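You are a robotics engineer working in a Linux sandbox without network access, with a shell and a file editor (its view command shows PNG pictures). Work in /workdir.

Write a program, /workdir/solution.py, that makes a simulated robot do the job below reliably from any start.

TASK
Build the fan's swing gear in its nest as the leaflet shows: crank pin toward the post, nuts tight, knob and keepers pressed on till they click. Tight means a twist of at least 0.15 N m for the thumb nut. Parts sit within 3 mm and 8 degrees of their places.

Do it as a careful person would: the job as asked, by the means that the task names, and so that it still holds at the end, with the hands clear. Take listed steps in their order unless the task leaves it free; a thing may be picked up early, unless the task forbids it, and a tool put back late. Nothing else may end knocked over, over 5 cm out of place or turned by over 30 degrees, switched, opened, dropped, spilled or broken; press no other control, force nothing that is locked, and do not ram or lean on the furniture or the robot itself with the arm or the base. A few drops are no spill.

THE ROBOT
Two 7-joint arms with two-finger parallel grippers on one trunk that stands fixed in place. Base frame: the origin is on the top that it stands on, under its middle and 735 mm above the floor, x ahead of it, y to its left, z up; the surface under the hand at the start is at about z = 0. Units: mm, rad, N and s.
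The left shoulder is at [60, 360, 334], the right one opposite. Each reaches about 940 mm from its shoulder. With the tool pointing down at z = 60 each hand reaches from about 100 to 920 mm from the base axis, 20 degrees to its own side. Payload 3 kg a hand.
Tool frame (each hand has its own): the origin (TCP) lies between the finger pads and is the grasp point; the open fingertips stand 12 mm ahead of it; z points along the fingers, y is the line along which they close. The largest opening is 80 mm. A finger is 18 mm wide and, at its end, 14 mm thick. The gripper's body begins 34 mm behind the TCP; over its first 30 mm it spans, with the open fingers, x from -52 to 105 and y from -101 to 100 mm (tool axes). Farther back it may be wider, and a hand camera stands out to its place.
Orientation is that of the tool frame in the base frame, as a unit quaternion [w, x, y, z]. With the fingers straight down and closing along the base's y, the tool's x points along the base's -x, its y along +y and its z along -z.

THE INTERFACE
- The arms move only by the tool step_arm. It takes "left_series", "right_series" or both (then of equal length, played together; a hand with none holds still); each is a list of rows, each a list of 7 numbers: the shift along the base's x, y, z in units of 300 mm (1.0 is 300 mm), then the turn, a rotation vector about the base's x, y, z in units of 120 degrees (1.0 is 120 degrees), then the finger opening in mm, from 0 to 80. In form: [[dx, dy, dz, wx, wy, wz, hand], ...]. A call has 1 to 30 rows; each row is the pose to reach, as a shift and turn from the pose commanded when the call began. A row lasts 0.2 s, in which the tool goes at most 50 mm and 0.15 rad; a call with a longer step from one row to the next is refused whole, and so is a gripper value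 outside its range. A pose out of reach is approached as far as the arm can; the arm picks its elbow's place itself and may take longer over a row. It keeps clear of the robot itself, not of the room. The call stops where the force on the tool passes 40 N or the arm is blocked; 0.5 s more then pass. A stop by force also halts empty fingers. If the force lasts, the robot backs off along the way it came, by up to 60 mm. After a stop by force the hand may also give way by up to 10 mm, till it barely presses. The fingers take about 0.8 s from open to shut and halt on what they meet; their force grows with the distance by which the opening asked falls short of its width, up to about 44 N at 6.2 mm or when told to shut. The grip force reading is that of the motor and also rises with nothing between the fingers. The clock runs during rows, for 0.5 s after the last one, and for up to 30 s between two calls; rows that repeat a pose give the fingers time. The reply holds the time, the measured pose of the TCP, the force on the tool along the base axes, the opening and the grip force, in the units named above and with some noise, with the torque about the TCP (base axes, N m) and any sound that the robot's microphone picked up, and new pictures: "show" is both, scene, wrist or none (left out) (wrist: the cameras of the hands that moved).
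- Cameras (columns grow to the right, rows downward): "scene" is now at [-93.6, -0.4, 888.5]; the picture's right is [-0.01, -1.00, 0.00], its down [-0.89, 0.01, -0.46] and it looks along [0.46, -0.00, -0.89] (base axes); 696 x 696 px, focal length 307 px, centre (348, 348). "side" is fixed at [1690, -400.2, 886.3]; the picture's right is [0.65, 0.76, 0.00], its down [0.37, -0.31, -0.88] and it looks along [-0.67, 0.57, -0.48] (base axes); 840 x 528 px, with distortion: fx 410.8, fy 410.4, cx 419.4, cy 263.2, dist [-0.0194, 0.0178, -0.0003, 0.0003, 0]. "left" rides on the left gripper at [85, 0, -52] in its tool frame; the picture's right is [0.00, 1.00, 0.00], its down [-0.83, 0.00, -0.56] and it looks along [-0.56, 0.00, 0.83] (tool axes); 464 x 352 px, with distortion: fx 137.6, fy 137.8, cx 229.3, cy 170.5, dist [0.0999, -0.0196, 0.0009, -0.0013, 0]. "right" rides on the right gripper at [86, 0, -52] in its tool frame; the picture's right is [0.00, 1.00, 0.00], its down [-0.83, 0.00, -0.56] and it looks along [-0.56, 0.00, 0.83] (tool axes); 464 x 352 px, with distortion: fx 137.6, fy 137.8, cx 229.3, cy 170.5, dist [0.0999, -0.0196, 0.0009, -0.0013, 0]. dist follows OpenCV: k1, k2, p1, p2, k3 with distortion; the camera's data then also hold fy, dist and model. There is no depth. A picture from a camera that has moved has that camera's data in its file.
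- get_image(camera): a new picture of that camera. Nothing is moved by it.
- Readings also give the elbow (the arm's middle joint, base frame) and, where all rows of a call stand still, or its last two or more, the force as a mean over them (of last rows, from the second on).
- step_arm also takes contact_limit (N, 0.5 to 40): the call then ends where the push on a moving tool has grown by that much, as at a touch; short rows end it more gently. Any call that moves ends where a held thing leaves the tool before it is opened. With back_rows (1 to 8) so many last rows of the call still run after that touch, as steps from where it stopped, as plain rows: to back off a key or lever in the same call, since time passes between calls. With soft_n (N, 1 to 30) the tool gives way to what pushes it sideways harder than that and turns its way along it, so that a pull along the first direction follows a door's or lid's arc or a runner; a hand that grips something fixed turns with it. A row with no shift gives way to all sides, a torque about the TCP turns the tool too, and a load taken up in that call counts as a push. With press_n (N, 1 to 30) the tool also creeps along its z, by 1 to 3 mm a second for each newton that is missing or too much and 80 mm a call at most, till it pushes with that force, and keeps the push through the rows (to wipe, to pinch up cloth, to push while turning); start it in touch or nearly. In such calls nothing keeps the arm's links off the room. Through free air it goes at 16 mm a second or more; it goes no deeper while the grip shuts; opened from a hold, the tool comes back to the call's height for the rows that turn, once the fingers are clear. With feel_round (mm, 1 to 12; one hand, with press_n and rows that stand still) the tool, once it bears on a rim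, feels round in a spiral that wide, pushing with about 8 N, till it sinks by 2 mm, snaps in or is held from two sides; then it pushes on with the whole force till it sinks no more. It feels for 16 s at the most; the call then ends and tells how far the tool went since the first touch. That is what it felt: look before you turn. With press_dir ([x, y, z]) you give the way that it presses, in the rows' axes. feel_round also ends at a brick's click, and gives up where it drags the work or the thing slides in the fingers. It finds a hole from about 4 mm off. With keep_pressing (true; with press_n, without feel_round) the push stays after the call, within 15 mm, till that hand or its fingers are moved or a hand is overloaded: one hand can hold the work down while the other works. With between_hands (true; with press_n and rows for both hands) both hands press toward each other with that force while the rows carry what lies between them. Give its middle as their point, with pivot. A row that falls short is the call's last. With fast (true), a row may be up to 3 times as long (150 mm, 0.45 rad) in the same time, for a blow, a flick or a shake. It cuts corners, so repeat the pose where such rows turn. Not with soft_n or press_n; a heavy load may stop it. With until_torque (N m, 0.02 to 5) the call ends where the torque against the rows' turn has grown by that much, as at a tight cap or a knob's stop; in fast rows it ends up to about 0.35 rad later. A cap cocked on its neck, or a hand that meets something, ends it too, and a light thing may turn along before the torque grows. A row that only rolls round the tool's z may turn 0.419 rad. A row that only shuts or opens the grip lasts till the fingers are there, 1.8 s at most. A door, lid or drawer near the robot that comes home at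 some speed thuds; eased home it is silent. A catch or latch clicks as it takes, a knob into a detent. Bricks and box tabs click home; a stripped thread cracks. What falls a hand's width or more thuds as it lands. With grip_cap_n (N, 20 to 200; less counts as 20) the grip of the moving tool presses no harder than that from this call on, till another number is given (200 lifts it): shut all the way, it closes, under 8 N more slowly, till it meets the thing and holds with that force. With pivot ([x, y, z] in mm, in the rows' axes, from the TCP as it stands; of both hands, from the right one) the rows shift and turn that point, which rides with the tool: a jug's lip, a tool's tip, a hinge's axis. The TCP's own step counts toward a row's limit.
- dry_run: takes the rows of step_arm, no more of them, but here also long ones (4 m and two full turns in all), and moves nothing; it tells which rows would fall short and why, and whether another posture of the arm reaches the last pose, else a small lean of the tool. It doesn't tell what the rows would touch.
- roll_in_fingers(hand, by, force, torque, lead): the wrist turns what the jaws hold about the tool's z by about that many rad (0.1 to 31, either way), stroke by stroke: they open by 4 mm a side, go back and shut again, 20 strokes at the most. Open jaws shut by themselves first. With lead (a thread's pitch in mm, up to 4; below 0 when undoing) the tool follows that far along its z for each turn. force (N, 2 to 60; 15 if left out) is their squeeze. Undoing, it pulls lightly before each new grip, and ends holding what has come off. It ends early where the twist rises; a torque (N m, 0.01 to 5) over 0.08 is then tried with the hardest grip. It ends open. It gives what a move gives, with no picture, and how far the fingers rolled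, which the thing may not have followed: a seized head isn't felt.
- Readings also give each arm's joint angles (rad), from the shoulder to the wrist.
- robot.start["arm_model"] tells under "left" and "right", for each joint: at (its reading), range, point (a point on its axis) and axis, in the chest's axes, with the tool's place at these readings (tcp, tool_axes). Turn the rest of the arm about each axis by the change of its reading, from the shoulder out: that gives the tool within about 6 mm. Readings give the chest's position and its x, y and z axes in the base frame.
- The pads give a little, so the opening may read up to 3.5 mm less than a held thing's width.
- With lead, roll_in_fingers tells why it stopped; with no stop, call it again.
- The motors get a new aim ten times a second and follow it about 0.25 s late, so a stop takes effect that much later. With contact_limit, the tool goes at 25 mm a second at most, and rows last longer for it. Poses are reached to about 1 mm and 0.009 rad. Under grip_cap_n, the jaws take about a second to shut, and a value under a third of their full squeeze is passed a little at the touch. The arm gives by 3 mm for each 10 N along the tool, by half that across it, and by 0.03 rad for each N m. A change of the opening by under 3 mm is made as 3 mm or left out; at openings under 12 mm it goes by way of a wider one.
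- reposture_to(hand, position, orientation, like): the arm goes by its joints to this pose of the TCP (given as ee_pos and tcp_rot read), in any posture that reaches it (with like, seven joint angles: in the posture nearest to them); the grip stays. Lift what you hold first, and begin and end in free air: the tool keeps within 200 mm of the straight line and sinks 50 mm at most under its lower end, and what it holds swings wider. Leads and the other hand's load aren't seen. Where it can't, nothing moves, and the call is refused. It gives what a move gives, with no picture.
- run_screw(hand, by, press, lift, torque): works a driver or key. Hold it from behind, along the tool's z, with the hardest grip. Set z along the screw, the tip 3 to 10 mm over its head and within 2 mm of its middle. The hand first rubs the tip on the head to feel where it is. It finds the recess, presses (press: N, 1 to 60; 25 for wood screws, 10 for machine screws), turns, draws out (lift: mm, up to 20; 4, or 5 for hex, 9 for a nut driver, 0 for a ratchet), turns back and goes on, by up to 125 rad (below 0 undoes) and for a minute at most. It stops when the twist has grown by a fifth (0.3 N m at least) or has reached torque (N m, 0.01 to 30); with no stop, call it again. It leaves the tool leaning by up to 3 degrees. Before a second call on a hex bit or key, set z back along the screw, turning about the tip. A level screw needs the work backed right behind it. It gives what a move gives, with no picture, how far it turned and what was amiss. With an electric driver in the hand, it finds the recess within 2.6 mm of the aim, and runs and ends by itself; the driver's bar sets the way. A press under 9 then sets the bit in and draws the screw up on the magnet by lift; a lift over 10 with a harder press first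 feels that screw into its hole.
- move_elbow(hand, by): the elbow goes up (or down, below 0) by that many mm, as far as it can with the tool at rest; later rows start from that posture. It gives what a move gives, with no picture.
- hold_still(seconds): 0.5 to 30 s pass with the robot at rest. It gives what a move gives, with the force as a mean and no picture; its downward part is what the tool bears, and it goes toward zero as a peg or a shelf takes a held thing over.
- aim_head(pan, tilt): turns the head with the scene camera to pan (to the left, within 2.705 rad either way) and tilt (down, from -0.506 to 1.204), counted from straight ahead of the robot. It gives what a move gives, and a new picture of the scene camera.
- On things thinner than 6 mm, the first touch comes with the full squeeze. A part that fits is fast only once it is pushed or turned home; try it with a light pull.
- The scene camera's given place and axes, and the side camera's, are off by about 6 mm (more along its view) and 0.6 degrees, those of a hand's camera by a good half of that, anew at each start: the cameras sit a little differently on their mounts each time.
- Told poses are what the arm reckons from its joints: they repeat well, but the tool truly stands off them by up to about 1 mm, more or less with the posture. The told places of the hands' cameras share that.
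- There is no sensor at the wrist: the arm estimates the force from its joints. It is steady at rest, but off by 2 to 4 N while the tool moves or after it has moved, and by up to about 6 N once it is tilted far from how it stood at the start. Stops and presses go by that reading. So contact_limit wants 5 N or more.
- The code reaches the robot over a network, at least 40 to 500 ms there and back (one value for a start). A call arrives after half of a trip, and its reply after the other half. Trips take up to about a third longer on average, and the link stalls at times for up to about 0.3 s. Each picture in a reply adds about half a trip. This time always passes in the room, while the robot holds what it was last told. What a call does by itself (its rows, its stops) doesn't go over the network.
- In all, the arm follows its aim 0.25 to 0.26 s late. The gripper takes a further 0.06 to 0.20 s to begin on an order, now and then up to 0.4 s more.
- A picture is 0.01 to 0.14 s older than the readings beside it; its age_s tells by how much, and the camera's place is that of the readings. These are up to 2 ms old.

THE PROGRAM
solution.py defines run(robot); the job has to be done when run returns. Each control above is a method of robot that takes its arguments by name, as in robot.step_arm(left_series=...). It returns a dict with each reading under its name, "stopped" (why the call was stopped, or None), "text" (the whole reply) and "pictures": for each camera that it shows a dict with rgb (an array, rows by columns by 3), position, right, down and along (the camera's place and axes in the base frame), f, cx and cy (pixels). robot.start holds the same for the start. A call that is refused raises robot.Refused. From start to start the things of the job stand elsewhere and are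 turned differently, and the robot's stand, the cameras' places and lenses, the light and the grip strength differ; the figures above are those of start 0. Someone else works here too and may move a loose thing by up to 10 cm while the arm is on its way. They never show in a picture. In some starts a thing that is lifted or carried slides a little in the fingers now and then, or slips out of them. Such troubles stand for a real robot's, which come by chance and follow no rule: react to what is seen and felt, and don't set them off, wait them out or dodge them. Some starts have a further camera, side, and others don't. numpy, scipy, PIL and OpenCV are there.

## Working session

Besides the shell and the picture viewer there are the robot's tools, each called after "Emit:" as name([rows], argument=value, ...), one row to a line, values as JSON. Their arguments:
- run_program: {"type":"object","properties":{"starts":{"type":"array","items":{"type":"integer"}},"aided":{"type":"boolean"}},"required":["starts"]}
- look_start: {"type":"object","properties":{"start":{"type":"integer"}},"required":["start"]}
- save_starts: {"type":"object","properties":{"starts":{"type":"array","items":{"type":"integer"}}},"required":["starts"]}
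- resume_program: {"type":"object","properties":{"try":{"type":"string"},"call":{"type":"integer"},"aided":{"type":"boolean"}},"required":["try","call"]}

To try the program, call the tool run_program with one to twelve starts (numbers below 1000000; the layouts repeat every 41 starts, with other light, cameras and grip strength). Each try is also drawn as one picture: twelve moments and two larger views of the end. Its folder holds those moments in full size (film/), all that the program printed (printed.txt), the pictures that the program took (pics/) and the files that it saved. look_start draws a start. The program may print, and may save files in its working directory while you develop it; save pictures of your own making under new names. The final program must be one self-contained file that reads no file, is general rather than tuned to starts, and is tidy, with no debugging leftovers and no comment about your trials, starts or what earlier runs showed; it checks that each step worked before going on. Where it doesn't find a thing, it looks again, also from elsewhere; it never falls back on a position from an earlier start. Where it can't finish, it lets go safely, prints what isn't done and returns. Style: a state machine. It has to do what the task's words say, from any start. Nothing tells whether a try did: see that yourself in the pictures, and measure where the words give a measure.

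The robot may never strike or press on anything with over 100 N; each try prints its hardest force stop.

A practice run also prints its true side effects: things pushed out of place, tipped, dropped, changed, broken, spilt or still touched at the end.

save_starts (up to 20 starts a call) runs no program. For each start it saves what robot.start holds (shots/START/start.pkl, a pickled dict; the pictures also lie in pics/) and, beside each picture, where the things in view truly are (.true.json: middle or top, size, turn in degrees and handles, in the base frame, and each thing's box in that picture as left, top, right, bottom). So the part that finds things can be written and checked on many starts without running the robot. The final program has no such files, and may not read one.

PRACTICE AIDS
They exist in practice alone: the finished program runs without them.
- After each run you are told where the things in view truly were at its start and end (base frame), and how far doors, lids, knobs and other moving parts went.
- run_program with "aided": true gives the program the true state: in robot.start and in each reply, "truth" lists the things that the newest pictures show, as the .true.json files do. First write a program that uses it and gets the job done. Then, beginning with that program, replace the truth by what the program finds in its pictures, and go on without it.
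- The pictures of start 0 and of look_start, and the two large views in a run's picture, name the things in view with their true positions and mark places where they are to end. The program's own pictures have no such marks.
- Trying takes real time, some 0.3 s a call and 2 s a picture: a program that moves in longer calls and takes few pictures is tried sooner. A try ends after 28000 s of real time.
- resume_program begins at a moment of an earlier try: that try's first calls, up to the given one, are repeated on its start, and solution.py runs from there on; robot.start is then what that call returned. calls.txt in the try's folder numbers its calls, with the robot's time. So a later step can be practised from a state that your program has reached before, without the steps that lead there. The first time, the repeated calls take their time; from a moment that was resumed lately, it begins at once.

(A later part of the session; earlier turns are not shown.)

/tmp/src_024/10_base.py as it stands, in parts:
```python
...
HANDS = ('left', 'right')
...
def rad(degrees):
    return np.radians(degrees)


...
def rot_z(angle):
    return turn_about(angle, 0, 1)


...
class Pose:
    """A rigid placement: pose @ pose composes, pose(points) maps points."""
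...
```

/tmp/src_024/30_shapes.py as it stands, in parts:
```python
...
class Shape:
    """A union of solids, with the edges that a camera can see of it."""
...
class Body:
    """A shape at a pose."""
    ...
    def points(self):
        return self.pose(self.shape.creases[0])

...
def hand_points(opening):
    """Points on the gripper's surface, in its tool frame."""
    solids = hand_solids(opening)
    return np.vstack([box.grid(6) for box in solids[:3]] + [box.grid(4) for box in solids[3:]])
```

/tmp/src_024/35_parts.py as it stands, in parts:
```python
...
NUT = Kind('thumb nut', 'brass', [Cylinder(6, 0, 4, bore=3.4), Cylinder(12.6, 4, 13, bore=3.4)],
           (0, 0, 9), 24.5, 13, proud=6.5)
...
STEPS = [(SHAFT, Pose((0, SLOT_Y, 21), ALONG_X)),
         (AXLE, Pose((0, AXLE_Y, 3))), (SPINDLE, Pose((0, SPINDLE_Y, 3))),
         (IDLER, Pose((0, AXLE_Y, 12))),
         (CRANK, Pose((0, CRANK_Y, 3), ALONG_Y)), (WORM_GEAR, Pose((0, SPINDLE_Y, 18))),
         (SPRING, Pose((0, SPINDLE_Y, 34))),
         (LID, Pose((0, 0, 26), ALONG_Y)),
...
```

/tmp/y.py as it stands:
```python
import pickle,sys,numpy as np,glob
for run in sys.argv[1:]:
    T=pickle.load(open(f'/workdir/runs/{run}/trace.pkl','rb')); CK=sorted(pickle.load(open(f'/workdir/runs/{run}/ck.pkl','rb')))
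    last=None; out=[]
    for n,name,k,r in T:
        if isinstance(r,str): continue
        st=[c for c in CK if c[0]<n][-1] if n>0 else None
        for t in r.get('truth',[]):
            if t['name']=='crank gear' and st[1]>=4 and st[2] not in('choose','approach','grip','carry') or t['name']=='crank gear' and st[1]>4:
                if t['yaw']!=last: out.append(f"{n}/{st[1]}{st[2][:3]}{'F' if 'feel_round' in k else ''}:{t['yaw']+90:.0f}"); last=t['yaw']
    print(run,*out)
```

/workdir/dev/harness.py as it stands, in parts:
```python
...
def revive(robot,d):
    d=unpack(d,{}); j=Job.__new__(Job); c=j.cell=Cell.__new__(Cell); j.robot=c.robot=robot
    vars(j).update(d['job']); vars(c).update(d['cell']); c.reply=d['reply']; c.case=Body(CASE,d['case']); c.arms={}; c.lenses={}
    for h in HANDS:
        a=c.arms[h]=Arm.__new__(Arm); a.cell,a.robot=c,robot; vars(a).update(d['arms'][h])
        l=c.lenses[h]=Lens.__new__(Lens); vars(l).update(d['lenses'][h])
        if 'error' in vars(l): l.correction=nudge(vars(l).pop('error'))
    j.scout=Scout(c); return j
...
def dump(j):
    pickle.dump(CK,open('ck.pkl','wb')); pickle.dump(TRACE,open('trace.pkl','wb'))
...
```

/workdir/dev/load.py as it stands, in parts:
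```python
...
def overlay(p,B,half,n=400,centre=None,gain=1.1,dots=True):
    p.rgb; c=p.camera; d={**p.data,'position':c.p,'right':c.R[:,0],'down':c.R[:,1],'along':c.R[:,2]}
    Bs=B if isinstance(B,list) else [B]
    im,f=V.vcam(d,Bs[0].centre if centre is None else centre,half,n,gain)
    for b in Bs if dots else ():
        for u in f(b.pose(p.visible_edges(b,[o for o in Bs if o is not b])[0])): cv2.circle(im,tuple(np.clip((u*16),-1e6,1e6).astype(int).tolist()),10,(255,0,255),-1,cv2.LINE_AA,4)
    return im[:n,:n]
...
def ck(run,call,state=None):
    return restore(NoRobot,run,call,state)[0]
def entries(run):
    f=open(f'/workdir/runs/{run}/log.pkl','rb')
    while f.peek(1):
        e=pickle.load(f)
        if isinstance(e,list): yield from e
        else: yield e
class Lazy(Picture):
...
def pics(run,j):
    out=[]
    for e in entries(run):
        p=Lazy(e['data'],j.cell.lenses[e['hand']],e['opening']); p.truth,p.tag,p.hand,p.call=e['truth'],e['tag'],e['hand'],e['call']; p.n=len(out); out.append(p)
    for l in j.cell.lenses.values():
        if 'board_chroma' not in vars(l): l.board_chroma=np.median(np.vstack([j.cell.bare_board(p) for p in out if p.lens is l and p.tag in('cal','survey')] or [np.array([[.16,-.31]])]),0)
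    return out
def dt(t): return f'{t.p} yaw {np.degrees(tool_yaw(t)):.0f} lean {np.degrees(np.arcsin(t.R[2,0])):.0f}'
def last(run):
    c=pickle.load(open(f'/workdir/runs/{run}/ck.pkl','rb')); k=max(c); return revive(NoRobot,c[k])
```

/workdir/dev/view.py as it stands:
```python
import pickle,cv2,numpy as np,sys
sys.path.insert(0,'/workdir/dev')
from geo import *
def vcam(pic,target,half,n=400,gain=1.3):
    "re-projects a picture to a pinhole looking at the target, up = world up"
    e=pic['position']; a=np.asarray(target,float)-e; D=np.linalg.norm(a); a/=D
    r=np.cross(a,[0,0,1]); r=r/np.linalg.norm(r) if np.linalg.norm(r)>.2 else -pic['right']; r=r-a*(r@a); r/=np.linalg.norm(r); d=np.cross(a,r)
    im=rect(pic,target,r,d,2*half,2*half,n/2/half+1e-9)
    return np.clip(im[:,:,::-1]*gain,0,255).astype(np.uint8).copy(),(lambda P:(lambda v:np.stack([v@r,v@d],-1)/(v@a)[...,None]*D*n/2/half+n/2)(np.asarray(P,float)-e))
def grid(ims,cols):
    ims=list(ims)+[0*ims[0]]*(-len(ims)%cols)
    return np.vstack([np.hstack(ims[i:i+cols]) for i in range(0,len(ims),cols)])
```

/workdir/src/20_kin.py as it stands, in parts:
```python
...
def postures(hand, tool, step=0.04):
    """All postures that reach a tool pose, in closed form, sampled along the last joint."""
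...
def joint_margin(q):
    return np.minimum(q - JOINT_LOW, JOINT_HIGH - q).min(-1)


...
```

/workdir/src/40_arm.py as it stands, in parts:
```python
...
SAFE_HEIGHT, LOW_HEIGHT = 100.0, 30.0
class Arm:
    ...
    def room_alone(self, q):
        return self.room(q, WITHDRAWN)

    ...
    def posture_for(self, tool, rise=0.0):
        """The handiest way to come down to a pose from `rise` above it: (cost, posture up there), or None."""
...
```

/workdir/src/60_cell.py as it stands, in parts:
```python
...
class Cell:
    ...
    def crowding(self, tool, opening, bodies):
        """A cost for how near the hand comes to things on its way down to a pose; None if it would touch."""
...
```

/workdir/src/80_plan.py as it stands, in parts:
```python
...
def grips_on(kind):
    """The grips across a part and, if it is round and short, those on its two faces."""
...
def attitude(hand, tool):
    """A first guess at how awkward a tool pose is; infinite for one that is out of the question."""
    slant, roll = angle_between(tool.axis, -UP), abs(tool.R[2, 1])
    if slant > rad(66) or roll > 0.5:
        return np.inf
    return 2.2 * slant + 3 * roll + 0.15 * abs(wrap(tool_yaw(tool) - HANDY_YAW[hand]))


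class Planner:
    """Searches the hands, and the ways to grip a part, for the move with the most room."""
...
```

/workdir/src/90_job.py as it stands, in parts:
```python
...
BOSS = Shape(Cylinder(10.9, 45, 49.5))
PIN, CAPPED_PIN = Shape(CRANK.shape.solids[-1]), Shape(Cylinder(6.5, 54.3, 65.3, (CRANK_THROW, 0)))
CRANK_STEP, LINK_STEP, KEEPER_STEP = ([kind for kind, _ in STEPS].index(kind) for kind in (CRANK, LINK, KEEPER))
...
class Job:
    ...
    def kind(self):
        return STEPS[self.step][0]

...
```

Emit:
run_program(starts=[4,6,12,13,14,16,17,18,19,2], aided=true)

```text
start 4: the program ran to its end; ended at 1572 s after 689 calls; force stops 0; side effects: none; picture: runs/026_start4/film.png
truly, at the start (base frame, mm): worm shaft middle [245.0, 270.0, 26.0], turned -90.0 degrees; clutch spindle middle [220.0, 350.0, 44.0], turned -90.0 degrees; idler gear middle [389.0, 441.0, 23.0], turned -169.0 degrees; crank gear middle [269.0, 400.0, 44.0], turned 152.0 degrees; worm gear middle [424.0, 153.0, 20.0], turned -7.0 degrees; gear case lid middle [359.0, -300.0, 23.0], turned 93.0 degrees; swing link middle [285.0, -100.0, 23.0], turned -90.0 degrees; thumb nut middle [234.0, -49.0, 19.0], turned 103.0 degrees; thumb nut middle [59.0, -223.0, 7.0], turned -36.0 degrees; pull knob middle [206.0, -209.0, 21.0], turned -132.0 degrees; link keeper middle [409.0, -189.0, 18.0], turned 47.0 degrees; swing gear leaflet middle [582.0, 100.0, 133.0], turned -90.0 degrees; gear case middle [310.0, 82.0, 45.0], turned -90.0 degrees; swing gear board middle [310.0, 100.0, 14.0], turned -90.0 degrees
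truly, at the end (base frame, mm): worm shaft middle [306.0, 151.0, 33.0], turned -91.0 degrees; idler gear middle [310.0, 107.0, 35.0], turned -143.0 degrees; crank gear middle [310.0, 77.0, 47.0], turned -86.0 degrees; gear case lid middle [310.0, 105.0, 49.0], turned -91.0 degrees; swing link middle [310.0, 41.0, 67.0], turned -91.0 degrees; thumb nut middle [351.0, 100.0, 66.0], turned 58.0 degrees; thumb nut middle [269.0, 101.0, 66.0], turned 15.0 degrees; pull knob middle [310.0, 133.0, 79.0], turned 178.0 degrees; link keeper middle [309.0, 12.0, 75.0], turned 39.0 degrees; link keeper middle [310.0, 69.0, 75.0], turned 104.0 degrees
step 14 t 1572 cpu 179 ['0 the left arm did not get through: out of reach']

start 6: the program ran to its end; ended at 1588 s after 609 calls; force stops 0; side effects: none; picture: runs/026_start6/film.png
truly, at the start (base frame, mm): worm shaft middle [244.0, 270.0, 26.0], turned -90.0 degrees; clutch spindle middle [220.0, 350.0, 44.0], turned -90.0 degrees; idler axle middle [220.0, 420.0, 32.0], turned -90.0 degrees; idler gear middle [277.0, 364.0, 23.0], turned 25.0 degrees; crank gear middle [419.0, 322.0, 44.0], turned 134.0 degrees; worm gear middle [412.0, 129.0, 20.0], turned 179.0 degrees; clutch spring middle [132.0, -101.0, 5.0], turned 139.0 degrees; gear case lid middle [320.0, -340.0, 19.0], turned -5.0 degrees; swing link middle [285.0, -100.0, 23.0], turned -90.0 degrees; thumb nut middle [155.0, -148.0, 19.0], turned 107.0 degrees; thumb nut middle [-3.0, -190.0, 7.0], turned -35.0 degrees; pull knob middle [180.0, -247.0, 21.0], turned 59.0 degrees; link keeper middle [317.0, -217.0, 18.0], turned 115.0 degrees; swing gear leaflet middle [590.0, 111.0, 133.0], turned -90.0 degrees
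truly, at the end (base frame, mm): worm shaft middle [306.0, 151.0, 33.0], turned -90.0 degrees; clutch spindle middle [310.0, 132.0, 47.0], turned 142.0 degrees; idler gear middle [310.0, 106.0, 35.0], turned 18.0 degrees; crank gear middle [310.0, 76.0, 47.0], turned -87.0 degrees; gear case lid middle [311.0, 105.0, 49.0], turned -91.0 degrees; swing link middle [310.0, 41.0, 67.0], turned -92.0 degrees; thumb nut middle [351.0, 100.0, 66.0], turned 112.0 degrees; thumb nut middle [269.0, 100.0, 66.0], turned -123.0 degrees; pull knob middle [310.0, 132.0, 79.0], turned -57.0 degrees; link keeper middle [310.0, 12.0, 75.0], turned 75.0 degrees; link keeper middle [311.0, 69.0, 75.0], turned -163.0 degrees
step 14 t 1588 cpu 149 []

start 12: the program ran to its end; ended at 1546 s after 661 calls; force stops 0; side effects: none; picture: runs/026_start12/film.png
truly, at the start (base frame, mm): worm shaft middle [294.0, 120.0, 26.0], turned -90.0 degrees; clutch spindle middle [270.0, 200.0, 44.0], turned -90.0 degrees; idler gear middle [311.0, 365.0, 23.0], turned 3.0 degrees; crank gear middle [487.0, 262.0, 44.0], turned -173.0 degrees; worm gear middle [501.0, -2.0, 20.0], turned 7.0 degrees; gear case lid middle [421.0, -274.0, 23.0], turned -90.0 degrees; swing link middle [335.0, -250.0, 23.0], turned -90.0 degrees; thumb nut middle [213.0, -278.0, 19.0], turned -19.0 degrees; thumb nut middle [276.0, -343.0, 19.0], turned 149.0 degrees; pull knob middle [269.0, -493.0, 9.0], turned -35.0 degrees; link keeper middle [429.0, -393.0, 18.0], turned -141.0 degrees; swing gear leaflet middle [636.0, -35.0, 133.0], turned -89.0 degrees; gear case middle [360.0, -68.0, 45.0], turned -90.0 degrees; swing gear board middle [360.0, -50.0, 14.0], turned -90.0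 degrees
truly, at the end (base frame, mm): worm shaft middle [353.0, 2.0, 33.0], turned -90.0 degrees; idler gear middle [359.0, -43.0, 35.0], turned 3.0 degrees; crank gear middle [359.0, -73.0, 47.0], turned -83.0 degrees; gear case lid middle [360.0, -44.0, 49.0], turned -90.0 degrees; swing link middle [360.0, -109.0, 67.0], turned -91.0 degrees; thumb nut middle [318.0, -49.0, 66.0], turned 126.0 degrees; thumb nut middle [400.0, -49.0, 66.0], turned 141.0 degrees; pull knob middle [359.0, -18.0, 79.0], turned -66.0 degrees; link keeper middle [360.0, -80.0, 75.0], turned -100.0 degrees; link keeper middle [359.0, -137.0, 75.0], turned -141.0 degrees
step 14 t 1546 cpu 116 ['3 the idler gear is not where it was']

start 13: the program ran to its end; ended at 575 s after 295 calls; force stops 0; side effects: none; picture: runs/026_start13/film.png
truly, at the start (base frame, mm): worm shaft middle [295.0, 220.0, 26.0], turned -90.0 degrees; clutch spindle middle [270.0, 300.0, 44.0], turned -90.0 degrees; idler gear middle [337.0, 334.0, 23.0], turned -14.0 degrees; crank gear middle [415.0, 276.0, 44.0], turned -59.0 degrees; worm gear middle [482.0, 242.0, 20.0], turned -88.0 degrees; gear case lid middle [490.0, -237.0, 23.0], turned 93.0 degrees; swing link middle [335.0, -150.0, 23.0], turned -90.0 degrees; thumb nut middle [202.0, -147.0, 19.0], turned -147.0 degrees; thumb nut middle [176.0, -231.0, 7.0], turned -31.0 degrees; pull knob middle [225.0, -293.0, 21.0], turned 20.0 degrees; link keeper middle [390.0, -377.0, 6.0], turned -116.0 degrees; swing gear leaflet middle [632.0, 50.0, 133.0], turned -90.0 degrees
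truly, at the end (base frame, mm): worm shaft middle [354.0, 101.0, 33.0], turned -90.0 degrees; clutch spindle middle [270.0, 300.0, 44.0], turned -90.0 degrees; idler gear middle [337.0, 334.0, 23.0], turned -14.0 degrees; crank gear middle [415.0, 276.0, 44.0], turned -59.0 degrees; worm gear middle [482.0, 242.0, 20.0], turned -88.0 degrees; clutch spring middle [290.0, -282.0, 17.0], turned -110.0 degrees; gear case lid middle [490.0, -237.0, 23.0], turned 93.0 degrees; swing link middle [335.0, -150.0, 23.0], turned -90.0 degrees; thumb nut middle [202.0, -147.0, 19.0], turned -147.0 degrees; thumb nut middle [176.0, -231.0, 7.0], turned -31.0 degrees; pull knob middle [225.0, -293.0, 21.0], turned 20.0 degrees
step 1 t 575 cpu 113 ['1 the right arm was stopped: stopped (right hand):', '1 no grip on the idler axle', '1 the fingers do not hold the idler axle', '1 no grip on the idler axle', '1 no grip on the idler axle', '1 no grip on the idler axle', '1 no grip on the idler axle', '1 no grip on the idler axle']

start 14: the program ran to its end; ended at 1572 s after 601 calls; force stops 0; side effects: none; picture: runs/026_start14/film.png
truly, at the start (base frame, mm): worm shaft middle [294.0, 270.0, 26.0], turned -90.0 degrees; clutch spindle middle [270.0, 350.0, 44.0], turned -90.0 degrees; idler gear middle [344.0, 440.0, 23.0], turned -172.0 degrees; crank gear middle [452.0, 416.0, 44.0], turned -163.0 degrees; worm gear middle [478.0, 293.0, 20.0], turned 13.0 degrees; gear case lid middle [472.0, -212.0, 23.0], turned 90.0 degrees; swing link middle [335.0, -100.0, 23.0], turned -90.0 degrees; thumb nut middle [276.0, -9.0, 19.0], turned 44.0 degrees; thumb nut middle [255.0, -297.0, 19.0], turned -105.0 degrees; pull knob middle [175.0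, -249.0, 9.0], turned -170.0 degrees; swing gear leaflet middle [632.0, 100.0, 133.0], turned -90.0 degrees; gear case middle [360.0, 82.0, 45.0], turned -90.0 degrees; swing gear board middle [360.0, 100.0, 14.0], turned -90.0 degrees
truly, at the end (base frame, mm): worm shaft middle [355.0, 151.0, 33.0], turned -90.0 degrees; clutch spindle middle [360.0, 132.0, 47.0], turned -78.0 degrees; idler gear middle [360.0, 106.0, 35.0], turned -173.0 degrees; crank gear middle [360.0, 75.0, 47.0], turned -86.0 degrees; gear case lid middle [361.0, 105.0, 49.0], turned -90.0 degrees; swing link middle [360.0, 40.0, 67.0], turned -91.0 degrees; thumb nut middle [401.0, 99.0, 66.0], turned -45.0 degrees; thumb nut middle [319.0, 100.0, 66.0], turned -7.0 degrees; pull knob middle [360.0, 132.0, 79.0], turned 49.0 degrees; link keeper middle [360.0, 12.0, 75.0], turned 38.0 degrees; link keeper middle [360.0, 68.0, 75.0], turned -36.0 degrees
step 14 t 1571 cpu 121 []

start 16: the program ran to its end; ended at 1333 s after 585 calls; force stops 0; side effects: none; picture: runs/026_start16/film.png
truly, at the start (base frame, mm): worm shaft middle [295.0, 220.0, 26.0], turned -90.0 degrees; clutch spindle middle [270.0, 300.0, 44.0], turned -90.0 degrees; idler gear middle [484.0, 280.0, 23.0], turned -9.0 degrees; crank gear middle [463.0, 362.0, 44.0], turned 73.0 degrees; worm gear middle [491.0, 97.0, 20.0], turned -149.0 degrees; gear case lid middle [436.0, -224.0, 23.0], turned 83.0 degrees; swing link middle [335.0, -150.0, 23.0], turned -90.0 degrees; thumb nut middle [213.0, -174.0, 19.0], turned 120.0 degrees; thumb nut middle [243.0, -364.0, 19.0], turned 118.0 degrees; pull knob middle [218.0, -230.0, 21.0], turned -83.0 degrees; link keeper middle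 [349.0, -421.0, 6.0], turned 34.0 degrees; link keeper middle [447.0, -422.0, 6.0], turned -98.0 degrees; swing gear leaflet middle [632.0, 50.0, 133.0], turned -90.0 degrees; gear case middle [360.0, 32.0, 45.0], turned -90.0 degrees; swing gear board middle [360.0, 50.0, 14.0], turned -90.0 degrees
truly, at the end (base frame, mm): worm shaft middle [354.0, 100.0, 33.0], turned -90.0 degrees; clutch spindle middle [359.0, 82.0, 47.0], turned -78.0 degrees; idler gear middle [359.0, 55.0, 35.0], turned 71.0 degrees; crank gear middle [360.0, 25.0, 47.0], turned -86.0 degrees; gear case lid middle [359.0, 55.0, 49.0], turned -90.0 degrees; swing link middle [360.0, -10.0, 67.0], turned -90.0 degrees; thumb nut middle [401.0, 50.0, 66.0], turned 113.0 degrees; thumb nut middle [319.0, 50.0, 66.0], turned -87.0 degrees; pull knob middle [359.0, 82.0, 79.0], turned -18.0 degrees; link keeper middle [360.0, -38.0, 75.0], turned 40.0 degrees; link keeper middle [360.0, 18.0, 75.0], turned -48.0 degrees
step 14 t 1333 cpu 105 []

start 17: the program ran to its end; ended at 1266 s after 477 calls; force stops 0; side effects: none; picture: runs/026_start17/film.png
truly, at the start (base frame, mm): worm shaft middle [295.0, 120.0, 26.0], turned -90.0 degrees; clutch spindle middle [270.0, 200.0, 44.0], turned -90.0 degrees; idler gear middle [407.0, 354.0, 23.0], turned 21.0 degrees; crank gear middle [504.0, 208.0, 44.0], turned 75.0 degrees; worm gear middle [335.0, 167.0, 20.0], turned 12.0 degrees; gear case lid middle [446.0, -390.0, 23.0], turned -131.0 degrees; swing link middle [335.0, -250.0, 23.0], turned -90.0 degrees; thumb nut middle [293.0, -313.0, 19.0], turned 145.0 degrees; pull knob middle [261.0, -368.0, 21.0], turned -139.0 degrees; link keeper middle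 [470.0, -270.0, 18.0], turned -151.0 degrees; link keeper middle [335.0, -405.0, 18.0], turned -90.0 degrees; swing gear leaflet middle [632.0, -50.0, 133.0], turned -90.0 degrees; gear case middle [360.0, -68.0, 45.0], turned -90.0 degrees; swing gear board middle [360.0, -50.0, 14.0], turned -90.0 degrees
truly, at the end (base frame, mm): worm shaft middle [355.0, 1.0, 33.0], turned -90.0 degrees; idler gear middle [360.0, -44.0, 35.0], turned 21.0 degrees; crank gear middle [360.0, -74.0, 47.0], turned -89.0 degrees; worm gear middle [361.0, -18.0, 38.0], turned 60.0 degrees; gear case lid middle [360.0, -45.0, 49.0], turned -91.0 degrees; swing link middle [335.0, -250.0, 23.0], turned -90.0 degrees; thumb nut middle [401.0, -50.0, 66.0], turned 137.0 degrees; thumb nut middle [189.0, -394.0, 9.0], turned -58.0 degrees; pull knob middle [261.0, -368.0, 21.0], turned -139.0 degrees
step 9 t 1266 cpu 204 ['9 no grip on the thumb nut', '9 no grip on the thumb nut', '9 no grip on the thumb nut', '9 no grip on the thumb nut', '9 no grip on the thumb nut', '9 no grip on the thumb nut', '9 no grip on the thumb nut', '9 no grip on the thumb nut']

start 18: the program ran to its end; ended at 1517 s after 678 calls; force stops 0; side effects: none; picture: runs/026_start18/film.png
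truly, at the start (base frame, mm): worm shaft middle [244.0, 270.0, 26.0], turned -90.0 degrees; clutch spindle middle [220.0, 350.0, 44.0], turned -90.0 degrees; idler gear middle [293.0, 430.0, 23.0], turned -123.0 degrees; crank gear middle [408.0, 365.0, 44.0], turned -82.0 degrees; worm gear middle [419.0, 148.0, 20.0], turned -50.0 degrees; gear case lid middle [380.0, -125.0, 23.0], turned -90.0 degrees; swing link middle [285.0, -100.0, 23.0], turned -90.0 degrees; thumb nut middle [233.0, -177.0, 19.0], turned 14.0 degrees; thumb nut middle [12.0, -233.0, 7.0], turned -150.0 degrees; pull knob middle [219.0, -348.0, 9.0], turned 140.0 degrees; link keeper middle [349.0, -251.0, 18.0], turned 23.0 degrees; swing gear leaflet middle [582.0, 100.0, 133.0], turned -90.0 degrees
truly, at the end (base frame, mm): worm shaft middle [306.0, 151.0, 33.0], turned -91.0 degrees; crank gear middle [310.0, 76.0, 47.0], turned -88.0 degrees; gear case lid middle [310.0, 105.0, 49.0], turned -91.0 degrees; swing link middle [310.0, 40.0, 67.0], turned -91.0 degrees; thumb nut middle [351.0, 99.0, 66.0], turned 1.0 degrees; thumb nut middle [269.0, 100.0, 66.0], turned 117.0 degrees; pull knob middle [310.0, 132.0, 79.0], turned -168.0 degrees; link keeper middle [309.0, 12.0, 75.0], turned 112.0 degrees; link keeper middle [310.0, 69.0, 75.0], turned -32.0 degrees
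step 14 t 1517 cpu 167 ['13 the keeper is not where it was']

start 19: the program ran to its end; ended at 1615 s after 611 calls; force stops 0; side effects: none; picture: runs/026_start19/film.png
truly, at the start (base frame, mm): worm shaft middle [294.0, 220.0, 26.0], turned -90.0 degrees; clutch spindle middle [270.0, 300.0, 44.0], turned -90.0 degrees; idler gear middle [367.0, 405.0, 23.0], turned 31.0 degrees; crank gear middle [332.0, 299.0, 44.0], turned -66.0 degrees; worm gear middle [474.0, 141.0, 20.0], turned -127.0 degrees; gear case lid middle [414.0, -241.0, 23.0], turned -1.0 degrees; swing link middle [335.0, -150.0, 23.0], turned -90.0 degrees; thumb nut middle [291.0, -252.0, 19.0], turned 48.0 degrees; pull knob middle [251.0, -255.0, 21.0], turned -85.0 degrees; link keeper middle [410.0, -312.0, 18.0], turned 162.0 degrees; link keeper middle [449.0, -317.0, 18.0], turned -100.0 degrees; swing gear leaflet middle [635.0, 33.0, 133.0], turned -90.0 degrees; gear case middle [360.0, 32.0, 45.0], turned -90.0 degrees; swing gear board middle [360.0, 50.0, 14.0], turned -90.0 degrees
truly, at the end (base frame, mm): worm shaft middle [354.0, 101.0, 33.0], turned -90.0 degrees; idler gear middle [359.0, 56.0, 35.0], turned 41.0 degrees; crank gear middle [360.0, 25.0, 47.0], turned -84.0 degrees; worm gear middle [359.0, 82.0, 38.0], turned -57.0 degrees; gear case lid middle [360.0, 54.0, 49.0], turned -90.0 degrees; swing link middle [360.0, -10.0, 67.0], turned -91.0 degrees; thumb nut middle [401.0, 50.0, 66.0], turned 35.0 degrees; thumb nut middle [319.0, 50.0, 66.0], turned 54.0 degrees; pull knob middle [360.0, 82.0, 79.0], turned -105.0 degrees; link keeper middle [360.0, 18.0, 75.0], turned -159.0 degrees; link keeper middle [360.0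, -38.0, 75.0], turned -104.0 degrees
step 14 t 1615 cpu 115 []

start 2: the program ran to its end; ended at 1655 s after 678 calls; force stops 1, the hardest at 40 N; side effects: none; picture: runs/026_start2/film.png
truly, at the start (base frame, mm): worm shaft middle [294.0, 220.0, 26.0], turned -90.0 degrees; clutch spindle middle [270.0, 300.0, 44.0], turned -90.0 degrees; idler gear middle [312.0, 381.0, 23.0], turned 56.0 degrees; crank gear middle [374.0, 417.0, 44.0], turned 178.0 degrees; worm gear middle [460.0, 112.0, 20.0], turned -115.0 degrees; gear case lid middle [437.0, -215.0, 23.0], turned -100.0 degrees; swing link middle [335.0, -150.0, 23.0], turned -90.0 degrees; thumb nut middle [299.0, -178.0, 19.0], turned -117.0 degrees; thumb nut middle [134.0, -216.0, 7.0], turned -6.0 degrees; pull knob middle [249.0, -337.0, 21.0], turned 39.0 degrees; link keeper middle [413.0, -361.0, 18.0], turned -166.0 degrees; link keeper middle [440.0, -315.0, 18.0], turned 27.0 degrees; swing gear leaflet middle [632.0, 50.0, 133.0], turned -90.0 degrees; gear case middle [360.0, 32.0, 45.0], turned -90.0 degrees; swing gear board middle [360.0, 50.0, 14.0], turned -90.0 degrees
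truly, at the end (base frame, mm): worm shaft middle [355.0, 101.0, 33.0], turned -90.0 degrees; clutch spindle middle [360.0, 83.0, 47.0], turned -88.0 degrees; idler gear middle [360.0, 57.0, 35.0], turned 56.0 degrees; crank gear middle [360.0, 26.0, 47.0], turned -84.0 degrees; gear case lid middle [361.0, 56.0, 49.0], turned -90.0 degrees; swing link middle [360.0, -9.0, 67.0], turned -91.0 degrees; thumb nut middle [401.0, 50.0, 66.0], turned -156.0 degrees; thumb nut middle [319.0, 51.0, 66.0], turned -177.0 degrees; pull knob middle [360.0, 83.0, 79.0], turned 139.0 degrees; link keeper middle [359.0, -37.0, 75.0], turned -173.0 degrees; link keeper middle [361.0, 19.0, 75.0], turned 45.0 degrees
step 14 t 1655 cpu 123 ['0 the right arm did not get through: stopped in ro']
```

```bash
cd /workdir; for d in runs/026*; do echo ${d:9}; grep -E "^  crank|true_crank" $d/dev.txt | sed "s/\[[0-9]*\] t=.*step/step/; s/00000*[0-9]//; s/\[((\[[^]]*\]),//" | cut -c1-100 | paste -sd' ' | sed 's/step/\n step/g; s/  crank/ |/g; s/ [a-z]*: true_crank//g'; done; python3 /tmp/y.py $(ls runs | grep -E "^026_") | cut -c1-250
```

```text
start12

 step 10  | -3. -1.5 [-0.03  0.38 -0.05] 0.78 0.88  -90.0, 0)]  | 0.0 -0.6 [-0.7  -0.05 -0.06] 0.9 0.85  -90.0, 0)] 
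 step 12  | 0.0 -1.9 [-0.15  1.06 -0.08] 0.7 0.88  -90.0, 0)]  | -6. -6.1 [-0.55  0.06 -0.04] 0.86 0.66  -90.0, 0)]  | 6. 3.1 [ 0.04  1.02 -0.07] 0.7 0.94  -86.0, 0)]  | 3. 0.7 [-0.57  0.01 -0.05] 0.88 0.74  -86.0, 0)] 
 step 14  | 6. 5.7 [-0.32  1.02 -0.07] 0.71 1.0  -83.0, 0)]  | -3. -2.1 [-0.14 -0.68 -0.  ] 0.68 0.7  -83.0, 0)]
start13

start14

 step 10  | -3. -3.6 [-0.18  0.92  0.03] 0.73 0.76  -97.0, 0)]  | -14.999999999999998 -16.8 [ 0.37 -0.39 -0.02] 0.74 0.82  -97.0, 0)]  | 6. 3.1 [-0.03  0.66  0.04] 0.73 0.73  -86.0, 0)]  | -6. -6.8 [ 0.64 -0.49  0.01] 0.73 0.7  -86.0, 0)] 
 step 12  | 3. 4.0 [-0.23 -0.02  0.03] 0.72 0.75  -87.0, 0)]  | -12. -11.9 [ 0.53 -0.84  0.01] 0.81 0.87  -87.0, 0)]  | 3. 6.5 [0.   0.36 0.02] 0.71 0.82  -85.0, 0)]  | -9.0 -10.2 [ 0.5  -0.81  0.01] 0.8 0.77  -85.0, 0)] 
 step 14  | 6. 3.3 [0.09 0.   0.03] 0.7 0.78  -86.0, 0)]  | -6. -5.8 [ 0.33 -1.25 -0.03] 0.79 0.75  -86.0, 0)]
start16

 step 10  | 0.0 0.6 [-0.38  0.34 -0.02] 0.74 0.91  -89.0, 0)]  | -3. -2.0 [ 0.51  0.02 -0.02] 0.81 0.77  -89.0, 0)] 
 step 12  | 3. 2.2 [-0.33  0.25 -0.02] 0.7 0.77  -89.0, 0)]  | -3. -5.6 [ 0.07 -0.27 -0.04] 0.74 0.78  -89.0, 0)] 
 step 14  | 6. 4.4 [-0.44 -0.49 -0.01] 0.72 0.93  -86.0, 0)]  | 0.0 0.7 [ 0.25 -0.44 -0.05] 0.77 0.63  -86.0, 0)]
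start17

start18

 step 10  | 0.0 0.5 [-0.23  0.02 -0.08] 0.84 0.84  -90.0, 0)]  | -6. -3.5 [ 0.17 -0.39 -0.03] 0.81 0.82  -90.0, 0)] 
 step 12  | -3. -2.3 [-0.32  0.03 -0.03] 0.71 0.86  -90.0, 0)]  | -12. -11.6 [ 0.29  0.1  -0.03] 0.79 0.82  -90.0, 0)]  | 6. 4.5 [-0.36 -0.27 -0.03] 0.75 0.8  -83.0, 0)]  | -6. -4.0 [ 0.34 -0.04  0.  ] 0.77 0.9  -83.0, 0)] 
 step 14  | 6. 6.7 [-0.24 -0.38 -0.02] 0.73 0.99  -83.0, 0)]  | 6. 3.3 [ 0.27 -0.27 -0.01] 0.71 0.82  -83.0, 0)]  | 3. 2.6 [-0.41 -0.68 -0.02] 0.75 1.0  -88.0, 0)]  | -6. -5.1 [ 0.52 -1.33 -0.05] 0.73 0.58  -88.0, 0)]
start19

 step 10  | -3. -0.9 [0.   0.09 0.01] 0.75 0.85  -93.0, 0)]  | -3. -3.3 [-0.49 -0.68 -0.06] 0.75 0.79  -93.0, 0)] 
 step 12  | -3. -0.7 [-0.06 -0.27 -0.01] 0.69 0.85  -92.0, 0)]  | -14.999999999999998 -13.3 [ 0.37 -0.86 -0.01] 0.87 0.8  -92.0, 0)]  | 6. 6.9 [-0.11 -0.53  0.03] 0.74 0.77  -85.0, 0)]  | -6. -8.2 [ 0.18 -0.9  -0.02] 0.89 0.77  -85.0, 0)] 
 step 14  | 6. 5.2 [ 0.1  -0.42  0.02] 0.69 0.96  -84.0, 0)]  | -6. -3.8 [ 1.01 -1.98 -0.07] 0.75 0.63  -84.0, 0)]
start2

 step 10  | -3. -3.9 [-0.16  0.99 -0.03] 0.77 0.84  -92.0, 0)]  | -14.999999999999998 -12.0 [ 0.07 -0.24 -0.01] 0.67 0.61  -92.0, 0)]  | 3. 3.3 [ 0.3   1.11 -0.03] 0.79 0.86  -86.0, 0)]  | -6. -8.6 [ 0.29  0.06 -0.01] 0.7 0.57  -86.0, 0)] 
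 step 12  | 6. 8.6 [-0.04  1.16 -0.04] 0.71 0.87  -86.0, 0)]  | -9.0 -10.0 [ 0.27 -0.07  0.04] 0.65 0.79  -86.0, 0)] 
 step 14  | -6. -3.9 [-0.29  1.06 -0.03] 0.7 1.0  -94.0, 0)]  | -18.0 -16.9 [0.6  0.06 0.01] 0.53 0.75  -94.0, 0)]  | 3. 5.7 [ 0.08  0.7  -0.02] 0.72 0.99  -84.0, 1)]  | -6. -5.0 [ 0.58 -0.71 -0.03] 0.64 0.7  -84.0, 1)]
start4

 step 10  | -3. 0.9 [-0.68  0.47 -0.03] 0.73 0.86  -90.0, 0)]  | -9.0 -8.9 [ 0.3  -0.24 -0.04] 0.72 0.8  -90.0, 0)]  | 6. 6.5 [-0.7   0.43 -0.01] 0.78 0.9  -85.0, 0)]  | -3. -2.9 [ 0.4  -0.27 -0.04] 0.69 0.74  -85.0, 0)] 
 step 12  | 3. 2.8 [-0.57  0.27 -0.04] 0.73 0.82  -85.0, 0)]  | -6. -8.1 [ 0.33 -0.16 -0.01] 0.73 0.69  -85.0, 0)] 
 step 14  | 9.0 8.7 [-0.27  0.49 -0.05] 0.71 0.94  -80.0, 0)]  | 3. 3.2 [ 0.35  0.08 -0.03] 0.66 0.69  -80.0, 0)]  | 6. 3.8 [-0.4   0.7  -0.02] 0.72 0.97  -86.0, 0)]  | -3. -2.7 [ 0.54 -0.26 -0.03] 0.58 0.67  -86.0, 0)]
start6

 step 10  | 0.0 -0.5 [-0.54 -0.19  0.05] 0.73 0.87  -90.0, 0)]  | -9.0 -5.3 [ 0.66 -0.83 -0.03] 0.63 0.63  -90.0, 0)] 
 step 12  | 3. 1.8 [-0.29 -0.16 -0.01] 0.68 0.62  -90.0, 0)]  | -3. -2.4 [ 0.24 -0.47 -0.03] 0.67 0.75  -90.0, 0)] 
 step 14  | 0.0 2.5 [-0.19 -0.32  0.01] 0.69 0.93  -87.0, 0)]  | -6. -6.5 [ 1.78 -0.81 -0.01] 0.64 0.68  -87.0, 0)]
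026_start12 263/4ali:0 264/4ali:1 372/8ins:0 373/8scr:1 377/8scr:0 553/12tru:1 554/12tru:5 555/12tru:4 582/12ins:5 584/12pre:6 603/12pre:7
026_start13
026_start14 239/4ali:-6 350/8scr:-7 388/9insF:-6 394/9scr:-7 411/9tig:-6 414/9tig:-7 437/10tru:-6 438/10tru:4 466/10ins:3 519/12tru:2 520/12tru:5 546/12ins:3 547/12pre:4 548/12pre:3 572/13pre:4
026_start16 259/4ali:3 366/8ins:2 419/9tig:1 421/9tig:2 422/9tig:1 424/9tig:2 428/9tig:1 527/12ins:2 528/12pre:3 559/13insF:4
026_start17 244/4ali:2 358/8scr:1
026_start18 248/4ali:1 365/8scr:0 369/8tig:1 370/8tig:0 425/9ins:1 434/9tig:0 536/12tru:7 657/14tru:2
026_start19 250/4ali:-1 257/4insF:-2 361/8scr:-3 428/9ins:-2 433/9scr:-3 478/10insF:-2 531/12tru:5 563/12pre:6
026_start2 274/4ali:-2 395/8tig:-3 445/9ins:-2 494/10tru:-3 495/10tru:4 587/12ins:2 588/12insF:-3 591/12pre:-2 621/13pre:-4 663/14tru:6
026_start4 269/4ali:0 495/10tru:4 496/10tru:5 586/12ins:4 587/12pre:5 588/12pre:6 589/12pre:7 591/12pre:6 606/12pre:7 607/12pre:8 608/12pre:10 663/14tru:4
026_start6 248/4ali:0 354/8ins:1 357/8scr:0 428/9scr:1 430/9scr:0 552/12insF:2 555/12pre:3
```

```bash
cd /workdir && awk '/step 1 idler axle: choose/,0' runs/026_start13/dev.txt | cut -c1-220 | head -50; echo; awk '/step 9 thumb nut: choose/,0' runs/026_start17/dev.txt | cut -c1-220 | head -24; grep "fit thumb" runs/026_start17/dev.txt | head -3 | cut -c1-220
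```

```text
[156] t=307 cpu=51 pic=40 step 1 idler axle: choose
  plan 2.21 True right [270.84 370.32  48.12] yaw 40 lean 0 -> [360.13  56.12  51.12] yaw 40 lean 0
[156] t=307 cpu=53 pic=40 step 1 idler axle: approach
  near [ 0.07 -0.13 -0.03] [0. 0. 0.] 0.79 [270.91 370.19  31.39] [(([270., 370.,  32.]), -90.0, 0)]
[161] t=322 cpu=53 pic=41 step 1 idler axle: grip
  width 5.1 [ 1.   0.2 -0.4] [ 0.59  0.41 -0.19]
  in hand TRUE [(([ 1.1 ,  0.52, -0.54]), (-90.0, 0))]
[164] t=325 cpu=53 pic=42 step 1 idler axle: carry
   SOUND 167 ['heard: thud', 'stopped (right hand): the held thing left the tool; the commanded pose is now the measured one']
  TROUBLE 1 the right arm was stopped: stopped (right hand): the held thing left the tool; the commanded pose is now the measured one
[167] t=330 cpu=53 pic=42 step 1 idler axle: recover
[169] t=332 cpu=53 pic=42 step 1 idler axle: survey
  sighting idler axle [276.78 247.97  17.12] 0.48
  inspect idler axle [275.13 247.97  17.12] 0.53
  inspect idler axle [276.78 243.02  17.12] 0.43
  fit idler axle [277.   232.7   15.06] [ 0.05 -1.    0.  ] 43 [2.83 0.78 0.86] [(([277., 232.,  15.]), 2.0, 90)]
[180] t=350 cpu=56 pic=45 step 1 idler axle: choose
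  TROUBLE 1 no grip on the idler axle
[180] t=350 cpu=60 pic=45 step 1 idler axle: recover
[182] t=357 cpu=60 pic=45 step 1 idler axle: survey
  sighting idler axle [263.35 355.05  17.12] 0.42
  inspect idler axle [256.76 358.35  17.12] 0.08
  sighting idler axle [277.35 287.05  17.12] 0.41
  inspect idler axle [275.7  249.11  17.12] 0.32
  inspect idler axle [275.7  247.46  17.12] 0.5
  fit idler axle [273.76 243.45  23.66] [-0.23  0.61  0.76] -72 [1.52 0.32 0.67] [(([277., 232.,  15.]), 2.0, 90)]
[197] t=380 cpu=63 pic=49 step 1 idler axle: choose
  plan 3.57 True right [270.27 250.87  37.61] yaw -78 lean -10 -> [360.13  59.12  50.32] yaw 90 lean 30
[197] t=380 cpu=72 pic=49 step 1 idler axle: approach
  near [ 1.17 -2.17  0.19] [ 0.   -0.    3.36] 0.73 [274.24 241.    23.85] [(([277., 232.,  15.]), 2.0, 90)]
[203] t=402 cpu=72 pic=50 step 1 idler axle: grip
  width 0.0 [-0.6  0.7 -0.4] [0.37 0.2  0.1 ]
  TROUBLE 1 the fingers do not hold the idler axle
[205] t=405 cpu=72 pic=50 step 1 idler axle: recover
[207] t=408 cpu=72 pic=50 step 1 idler axle: survey
  sighting idler axle [279.74 355.75  17.12] 0.43
  inspect idler axle [273.14 370.6   17.12] 0.08
  sighting idler axle [259.74 287.75  17.12] 0.38
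  inspect idler axle [274.59 248.16  17.12] 0.29
  inspect idler axle [274.59 244.86  17.12] 0.41
  fit idler axle [276.92 232.9   14.91] [ 0.04 -1.    0.03] 88 [2.38 0.68 0.76] [(([277., 232.,  15.]), 2.0, 90)]
[222] t=431 cpu=76 pic=54 step 1 idler axle: choose
  TROUBLE 1 no grip on the idler axle
[222] t=431 cpu=79 pic=54 step 1 idler axle: recover
[224] t=438 cpu=79 pic=54 step 1 idler axle: survey
  sighting idler axle [280.23 286.27  17.12] 0.45
  inspect idler axle [275.28 249.98  17.12] 0.33
  inspect idler axle [275.28 248.33  17.12] 0.49
  fit idler axle [277.12 232.9   14.24] [ 0.04 -1.    0.03] -136 [2.   0.49 0.85] [(([277., 232.,  15.]), 2.0, 90)]
[234] t=451 cpu=82 pic=57 step 1 idler axle: choose

[377] t=953 cpu=87 pic=92 step 9 thumb nut: choose
  TROUBLE 9 no grip on the thumb nut
[377] t=953 cpu=95 pic=92 step 9 thumb nut: recover
[378] t=962 cpu=95 pic=92 step 9 thumb nut: survey
  sighting thumb nut [ 196.11 -393.06   17.83] 0.51
  inspect thumb nut [ 188.75 -394.54    5.83] 0.6
  inspect thumb nut [ 185.8  -396.01    5.83] 0.52
  fit thumb nut [ 188.98 -394.55   10.28] [-0.47  0.07  0.88] 119 [1.1  0.75 0.73] [(([401., -50.,  66.]), 137.0, 0), (([ 189., -394.,    9.]), -58.0, 29)]
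[389] t=989 cpu=100 pic=95 step 9 thumb nut: choose
  TROUBLE 9 no grip on the thumb nut
[389] t=989 cpu=107 pic=95 step 9 thumb nut: recover
[390] t=998 cpu=107 pic=95 step 9 thumb nut: survey
  sighting thumb nut [ 196.45 -391.83   17.83] 0.53
  inspect thumb nut [ 189.09 -393.31    5.83] 0.61
  inspect thumb nut [ 186.14 -394.78    5.83] 0.52
  fit thumb nut [ 188.94 -394.07   11.1 ] [-0.46  0.    0.89] 134 [1.08 0.74 0.72] [(([401., -50.,  66.]), 137.0, 0), (([ 189., -394.,    9.]), -58.0, 29)]
[401] t=1023 cpu=112 pic=98 step 9 thumb nut: choose
  TROUBLE 9 no grip on the thumb nut
[401] t=1023 cpu=120 pic=98 step 9 thumb nut: recover
[402] t=1034 cpu=120 pic=98 step 9 thumb nut: survey
  sighting thumb nut [ 197.2  -392.46   17.83] 0.52
  inspect thumb nut [ 188.36 -393.93    5.83] 0.6
  inspect thumb nut [ 185.42 -395.4     5.83] 0.52
  fit thumb nut [ 188.6  -394.33   10.72] [-0.46  0.    0.89] 180 [1.07 0.73 0.69] [(([401., -50.,  66.]), 137.0, 0), (([ 189., -394.,    9.]), -58.0, 29)]
  fit thumb nut [ 293.07 -313.23   20.39] [0. 0. 1.] 0 [1.56 0.89 0.65] [(([ 293., -313.,   19.]), 145.0, 0), (([ 189., -394.,    9.]), -58.0, 29)]
  fit thumb nut [ 188.61 -394.08   10.54] [-0.46  0.02  0.89] 180 [1.06 0.72 0.71] [(([ 293., -313.,   19.]), 145.0, 0), (([ 189., -394.,    9.]), -58.0, 29)]
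  fit thumb nut [ 188.98 -394.55   10.28] [-0.47  0.07  0.88] 119 [1.1  0.75 0.73] [(([401., -50.,  66.]), 137.0, 0), (([ 189., -394.,    9.]), -58.0, 29)]
```

```bash
cd /workdir && cat > /tmp/b1.py <<'E'
exec(open('/workdir/dev/load.py').read())
j=ck('026_start17',377,'choose'); part=[p for p in j.cell.loose if p.kind is NUT][0]; c=j.cell
pl=Planner(c,part,[]); st=Counter(); ok=[]; nop=[]
print(part.centre,part.pose.axis,[(p.kind.name,p.centre) for p in c.loose if np.linalg.norm(p.centre-part.centre)<150])
for hand,g in product(HANDS,grips_on(NUT)):
    t=part.pose@g.pose
    if attitude(hand,t)==np.inf: continue
    cr=c.crowding(t,g.wide,pl.others+[part])
    if cr is None: st['crowd']+=1; continue
    low=min(t(hand_points(g.wide))[:,2].min(),part.points[:,2].min())
    r=c.arms[hand].posture_for(t,SAFE_HEIGHT-low)
    if not r:
        st['posture '+hand]+=1
        q=postures(hand,t,0.08); q=q[(joint_margin(q)>0.04)&(q[:,3]>0.65)&(np.abs(q[:,2])<1.7)]
        if len(q): nop.append((c.arms[hand].room_alone(q).max(),hand,dt(t),g.width))
        continue
    st['ok']+=1; ok.append((hand,dt(t),round(r[0],1),g.width))
print(st,ok[:10]); print(*sorted(nop)[::-1][:12],sep='\n')
E
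python3 /tmp/b1.py | sed 's/np.float64//g'
```

```text
[ 188.61 -394.08   10.54] [-0.46  0.02  0.89] [('thumb nut', array([ 188.61, -394.08,   10.54])), ('keeper', array([ 334.61, -404.83,   18.83])), ('pull knob', array([ 260.63, -368.34,   21.83]))]
Counter({'crowd': 4656, 'posture left': 160, 'posture right': 160}) []
((2.7584394349838988), 'right', '[ 191.03 -393.97   20.47] yaw 180 lean -25', 24.5)
((1.7376329774404553), 'right', '[ 189.98 -393.99   18.2 ] yaw 180 lean -25', 24.5)
((1.653374376532156), 'right', '[ 188.46 -394.88   22.62] yaw 171 lean -25', 24.5)
((0.3264722446227495), 'right', '[ 188.54 -393.91   22.65] yaw 180 lean -25', 24.5)
((-1.4219764967093624), 'left', '[ 191.03 -393.97   20.47] yaw 180 lean -25', 24.5)
((-1.7827147155607292), 'right', '[ 188.48 -392.95   22.6 ] yaw -172 lean -25', 24.5)
((-2.181411122372367), 'left', '[ 189.98 -393.99   18.2 ] yaw 180 lean -25', 24.5)
((-4.056413759103691), 'left', '[ 188.54 -393.91   22.65] yaw 180 lean -25', 24.5)
((-5.828196259386857), 'right', '[ 189.99 -393.95   20.87] yaw 180 lean -17', 24.5)
((-6.116553187110895), 'left', '[ 188.48 -392.95   22.6 ] yaw -172 lean -25', 24.5)
((-6.54826340328151), 'right', '[ 189.24 -393.98   18.48] yaw 180 lean -17', 24.5)
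((-6.879400324062317), 'right', '[ 187.62 -394.76   22.96] yaw 171 lean -18', 24.5)
```

```bash
cd /workdir && cat > /tmp/c1.py <<'E'
exec(open('/workdir/dev/load.py').read())
import os
D=[]
for run in sorted(r for r in os.listdir('/workdir/runs') if r[:3] in('024','026')):
    j=last(run); P=[p for p in pics(run,j) if 'true_crank' in p.tag]
    CK=pickle.load(open(f'/workdir/runs/{run}/ck.pkl','rb'))
    for p in P:
        step=int(p.tag.split()[0]); key=[k for k in CK if k[1]==step and k[2]=='true_crank'][0]
        t=[t for t in p.truth if t['name']=='crank gear']
        if t: D.append((run,step,p.hand,CK[key],p.data,p.opening,t[0]['yaw']+90,[x for x in p.truth if x['name'] in('gear case','swing link','gear case lid')]))
pickle.dump(D,open('/tmp/crank.pkl','wb')); print(len(D))
tiles=[]
for i in [i for i,d in enumerate(D) if d[0] in('026_start14','026_start19')][:16]:
    run,step,hand,snap,data,op,yaw,_=D[i]; j=revive(NoRobot,snap); p=Lazy(data,j.cell.lenses[hand],op)
    seat=j.cell.case.pose@STEPS[CRANK_STEP][1]@Pose(R=rot_z(rad(yaw)))
    im=overlay(p,Body(Shape(*BOSS.solids,*PIN.solids),seat),17,260,seat((3,0,55)),dots=False); cv2.putText(im,f'{run[4:]} {step} {hand[0]} {yaw:.0f}',(3,14),0,0.5,(255,255,0),1); tiles.append(im)
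cv2.imwrite('/tmp/o.png',np.vstack([np.hstack(tiles[i:i+4]) for i in range(0,16,4)])[...,::-1])
E
python3 /tmp/c1.py
```

```text
77
```

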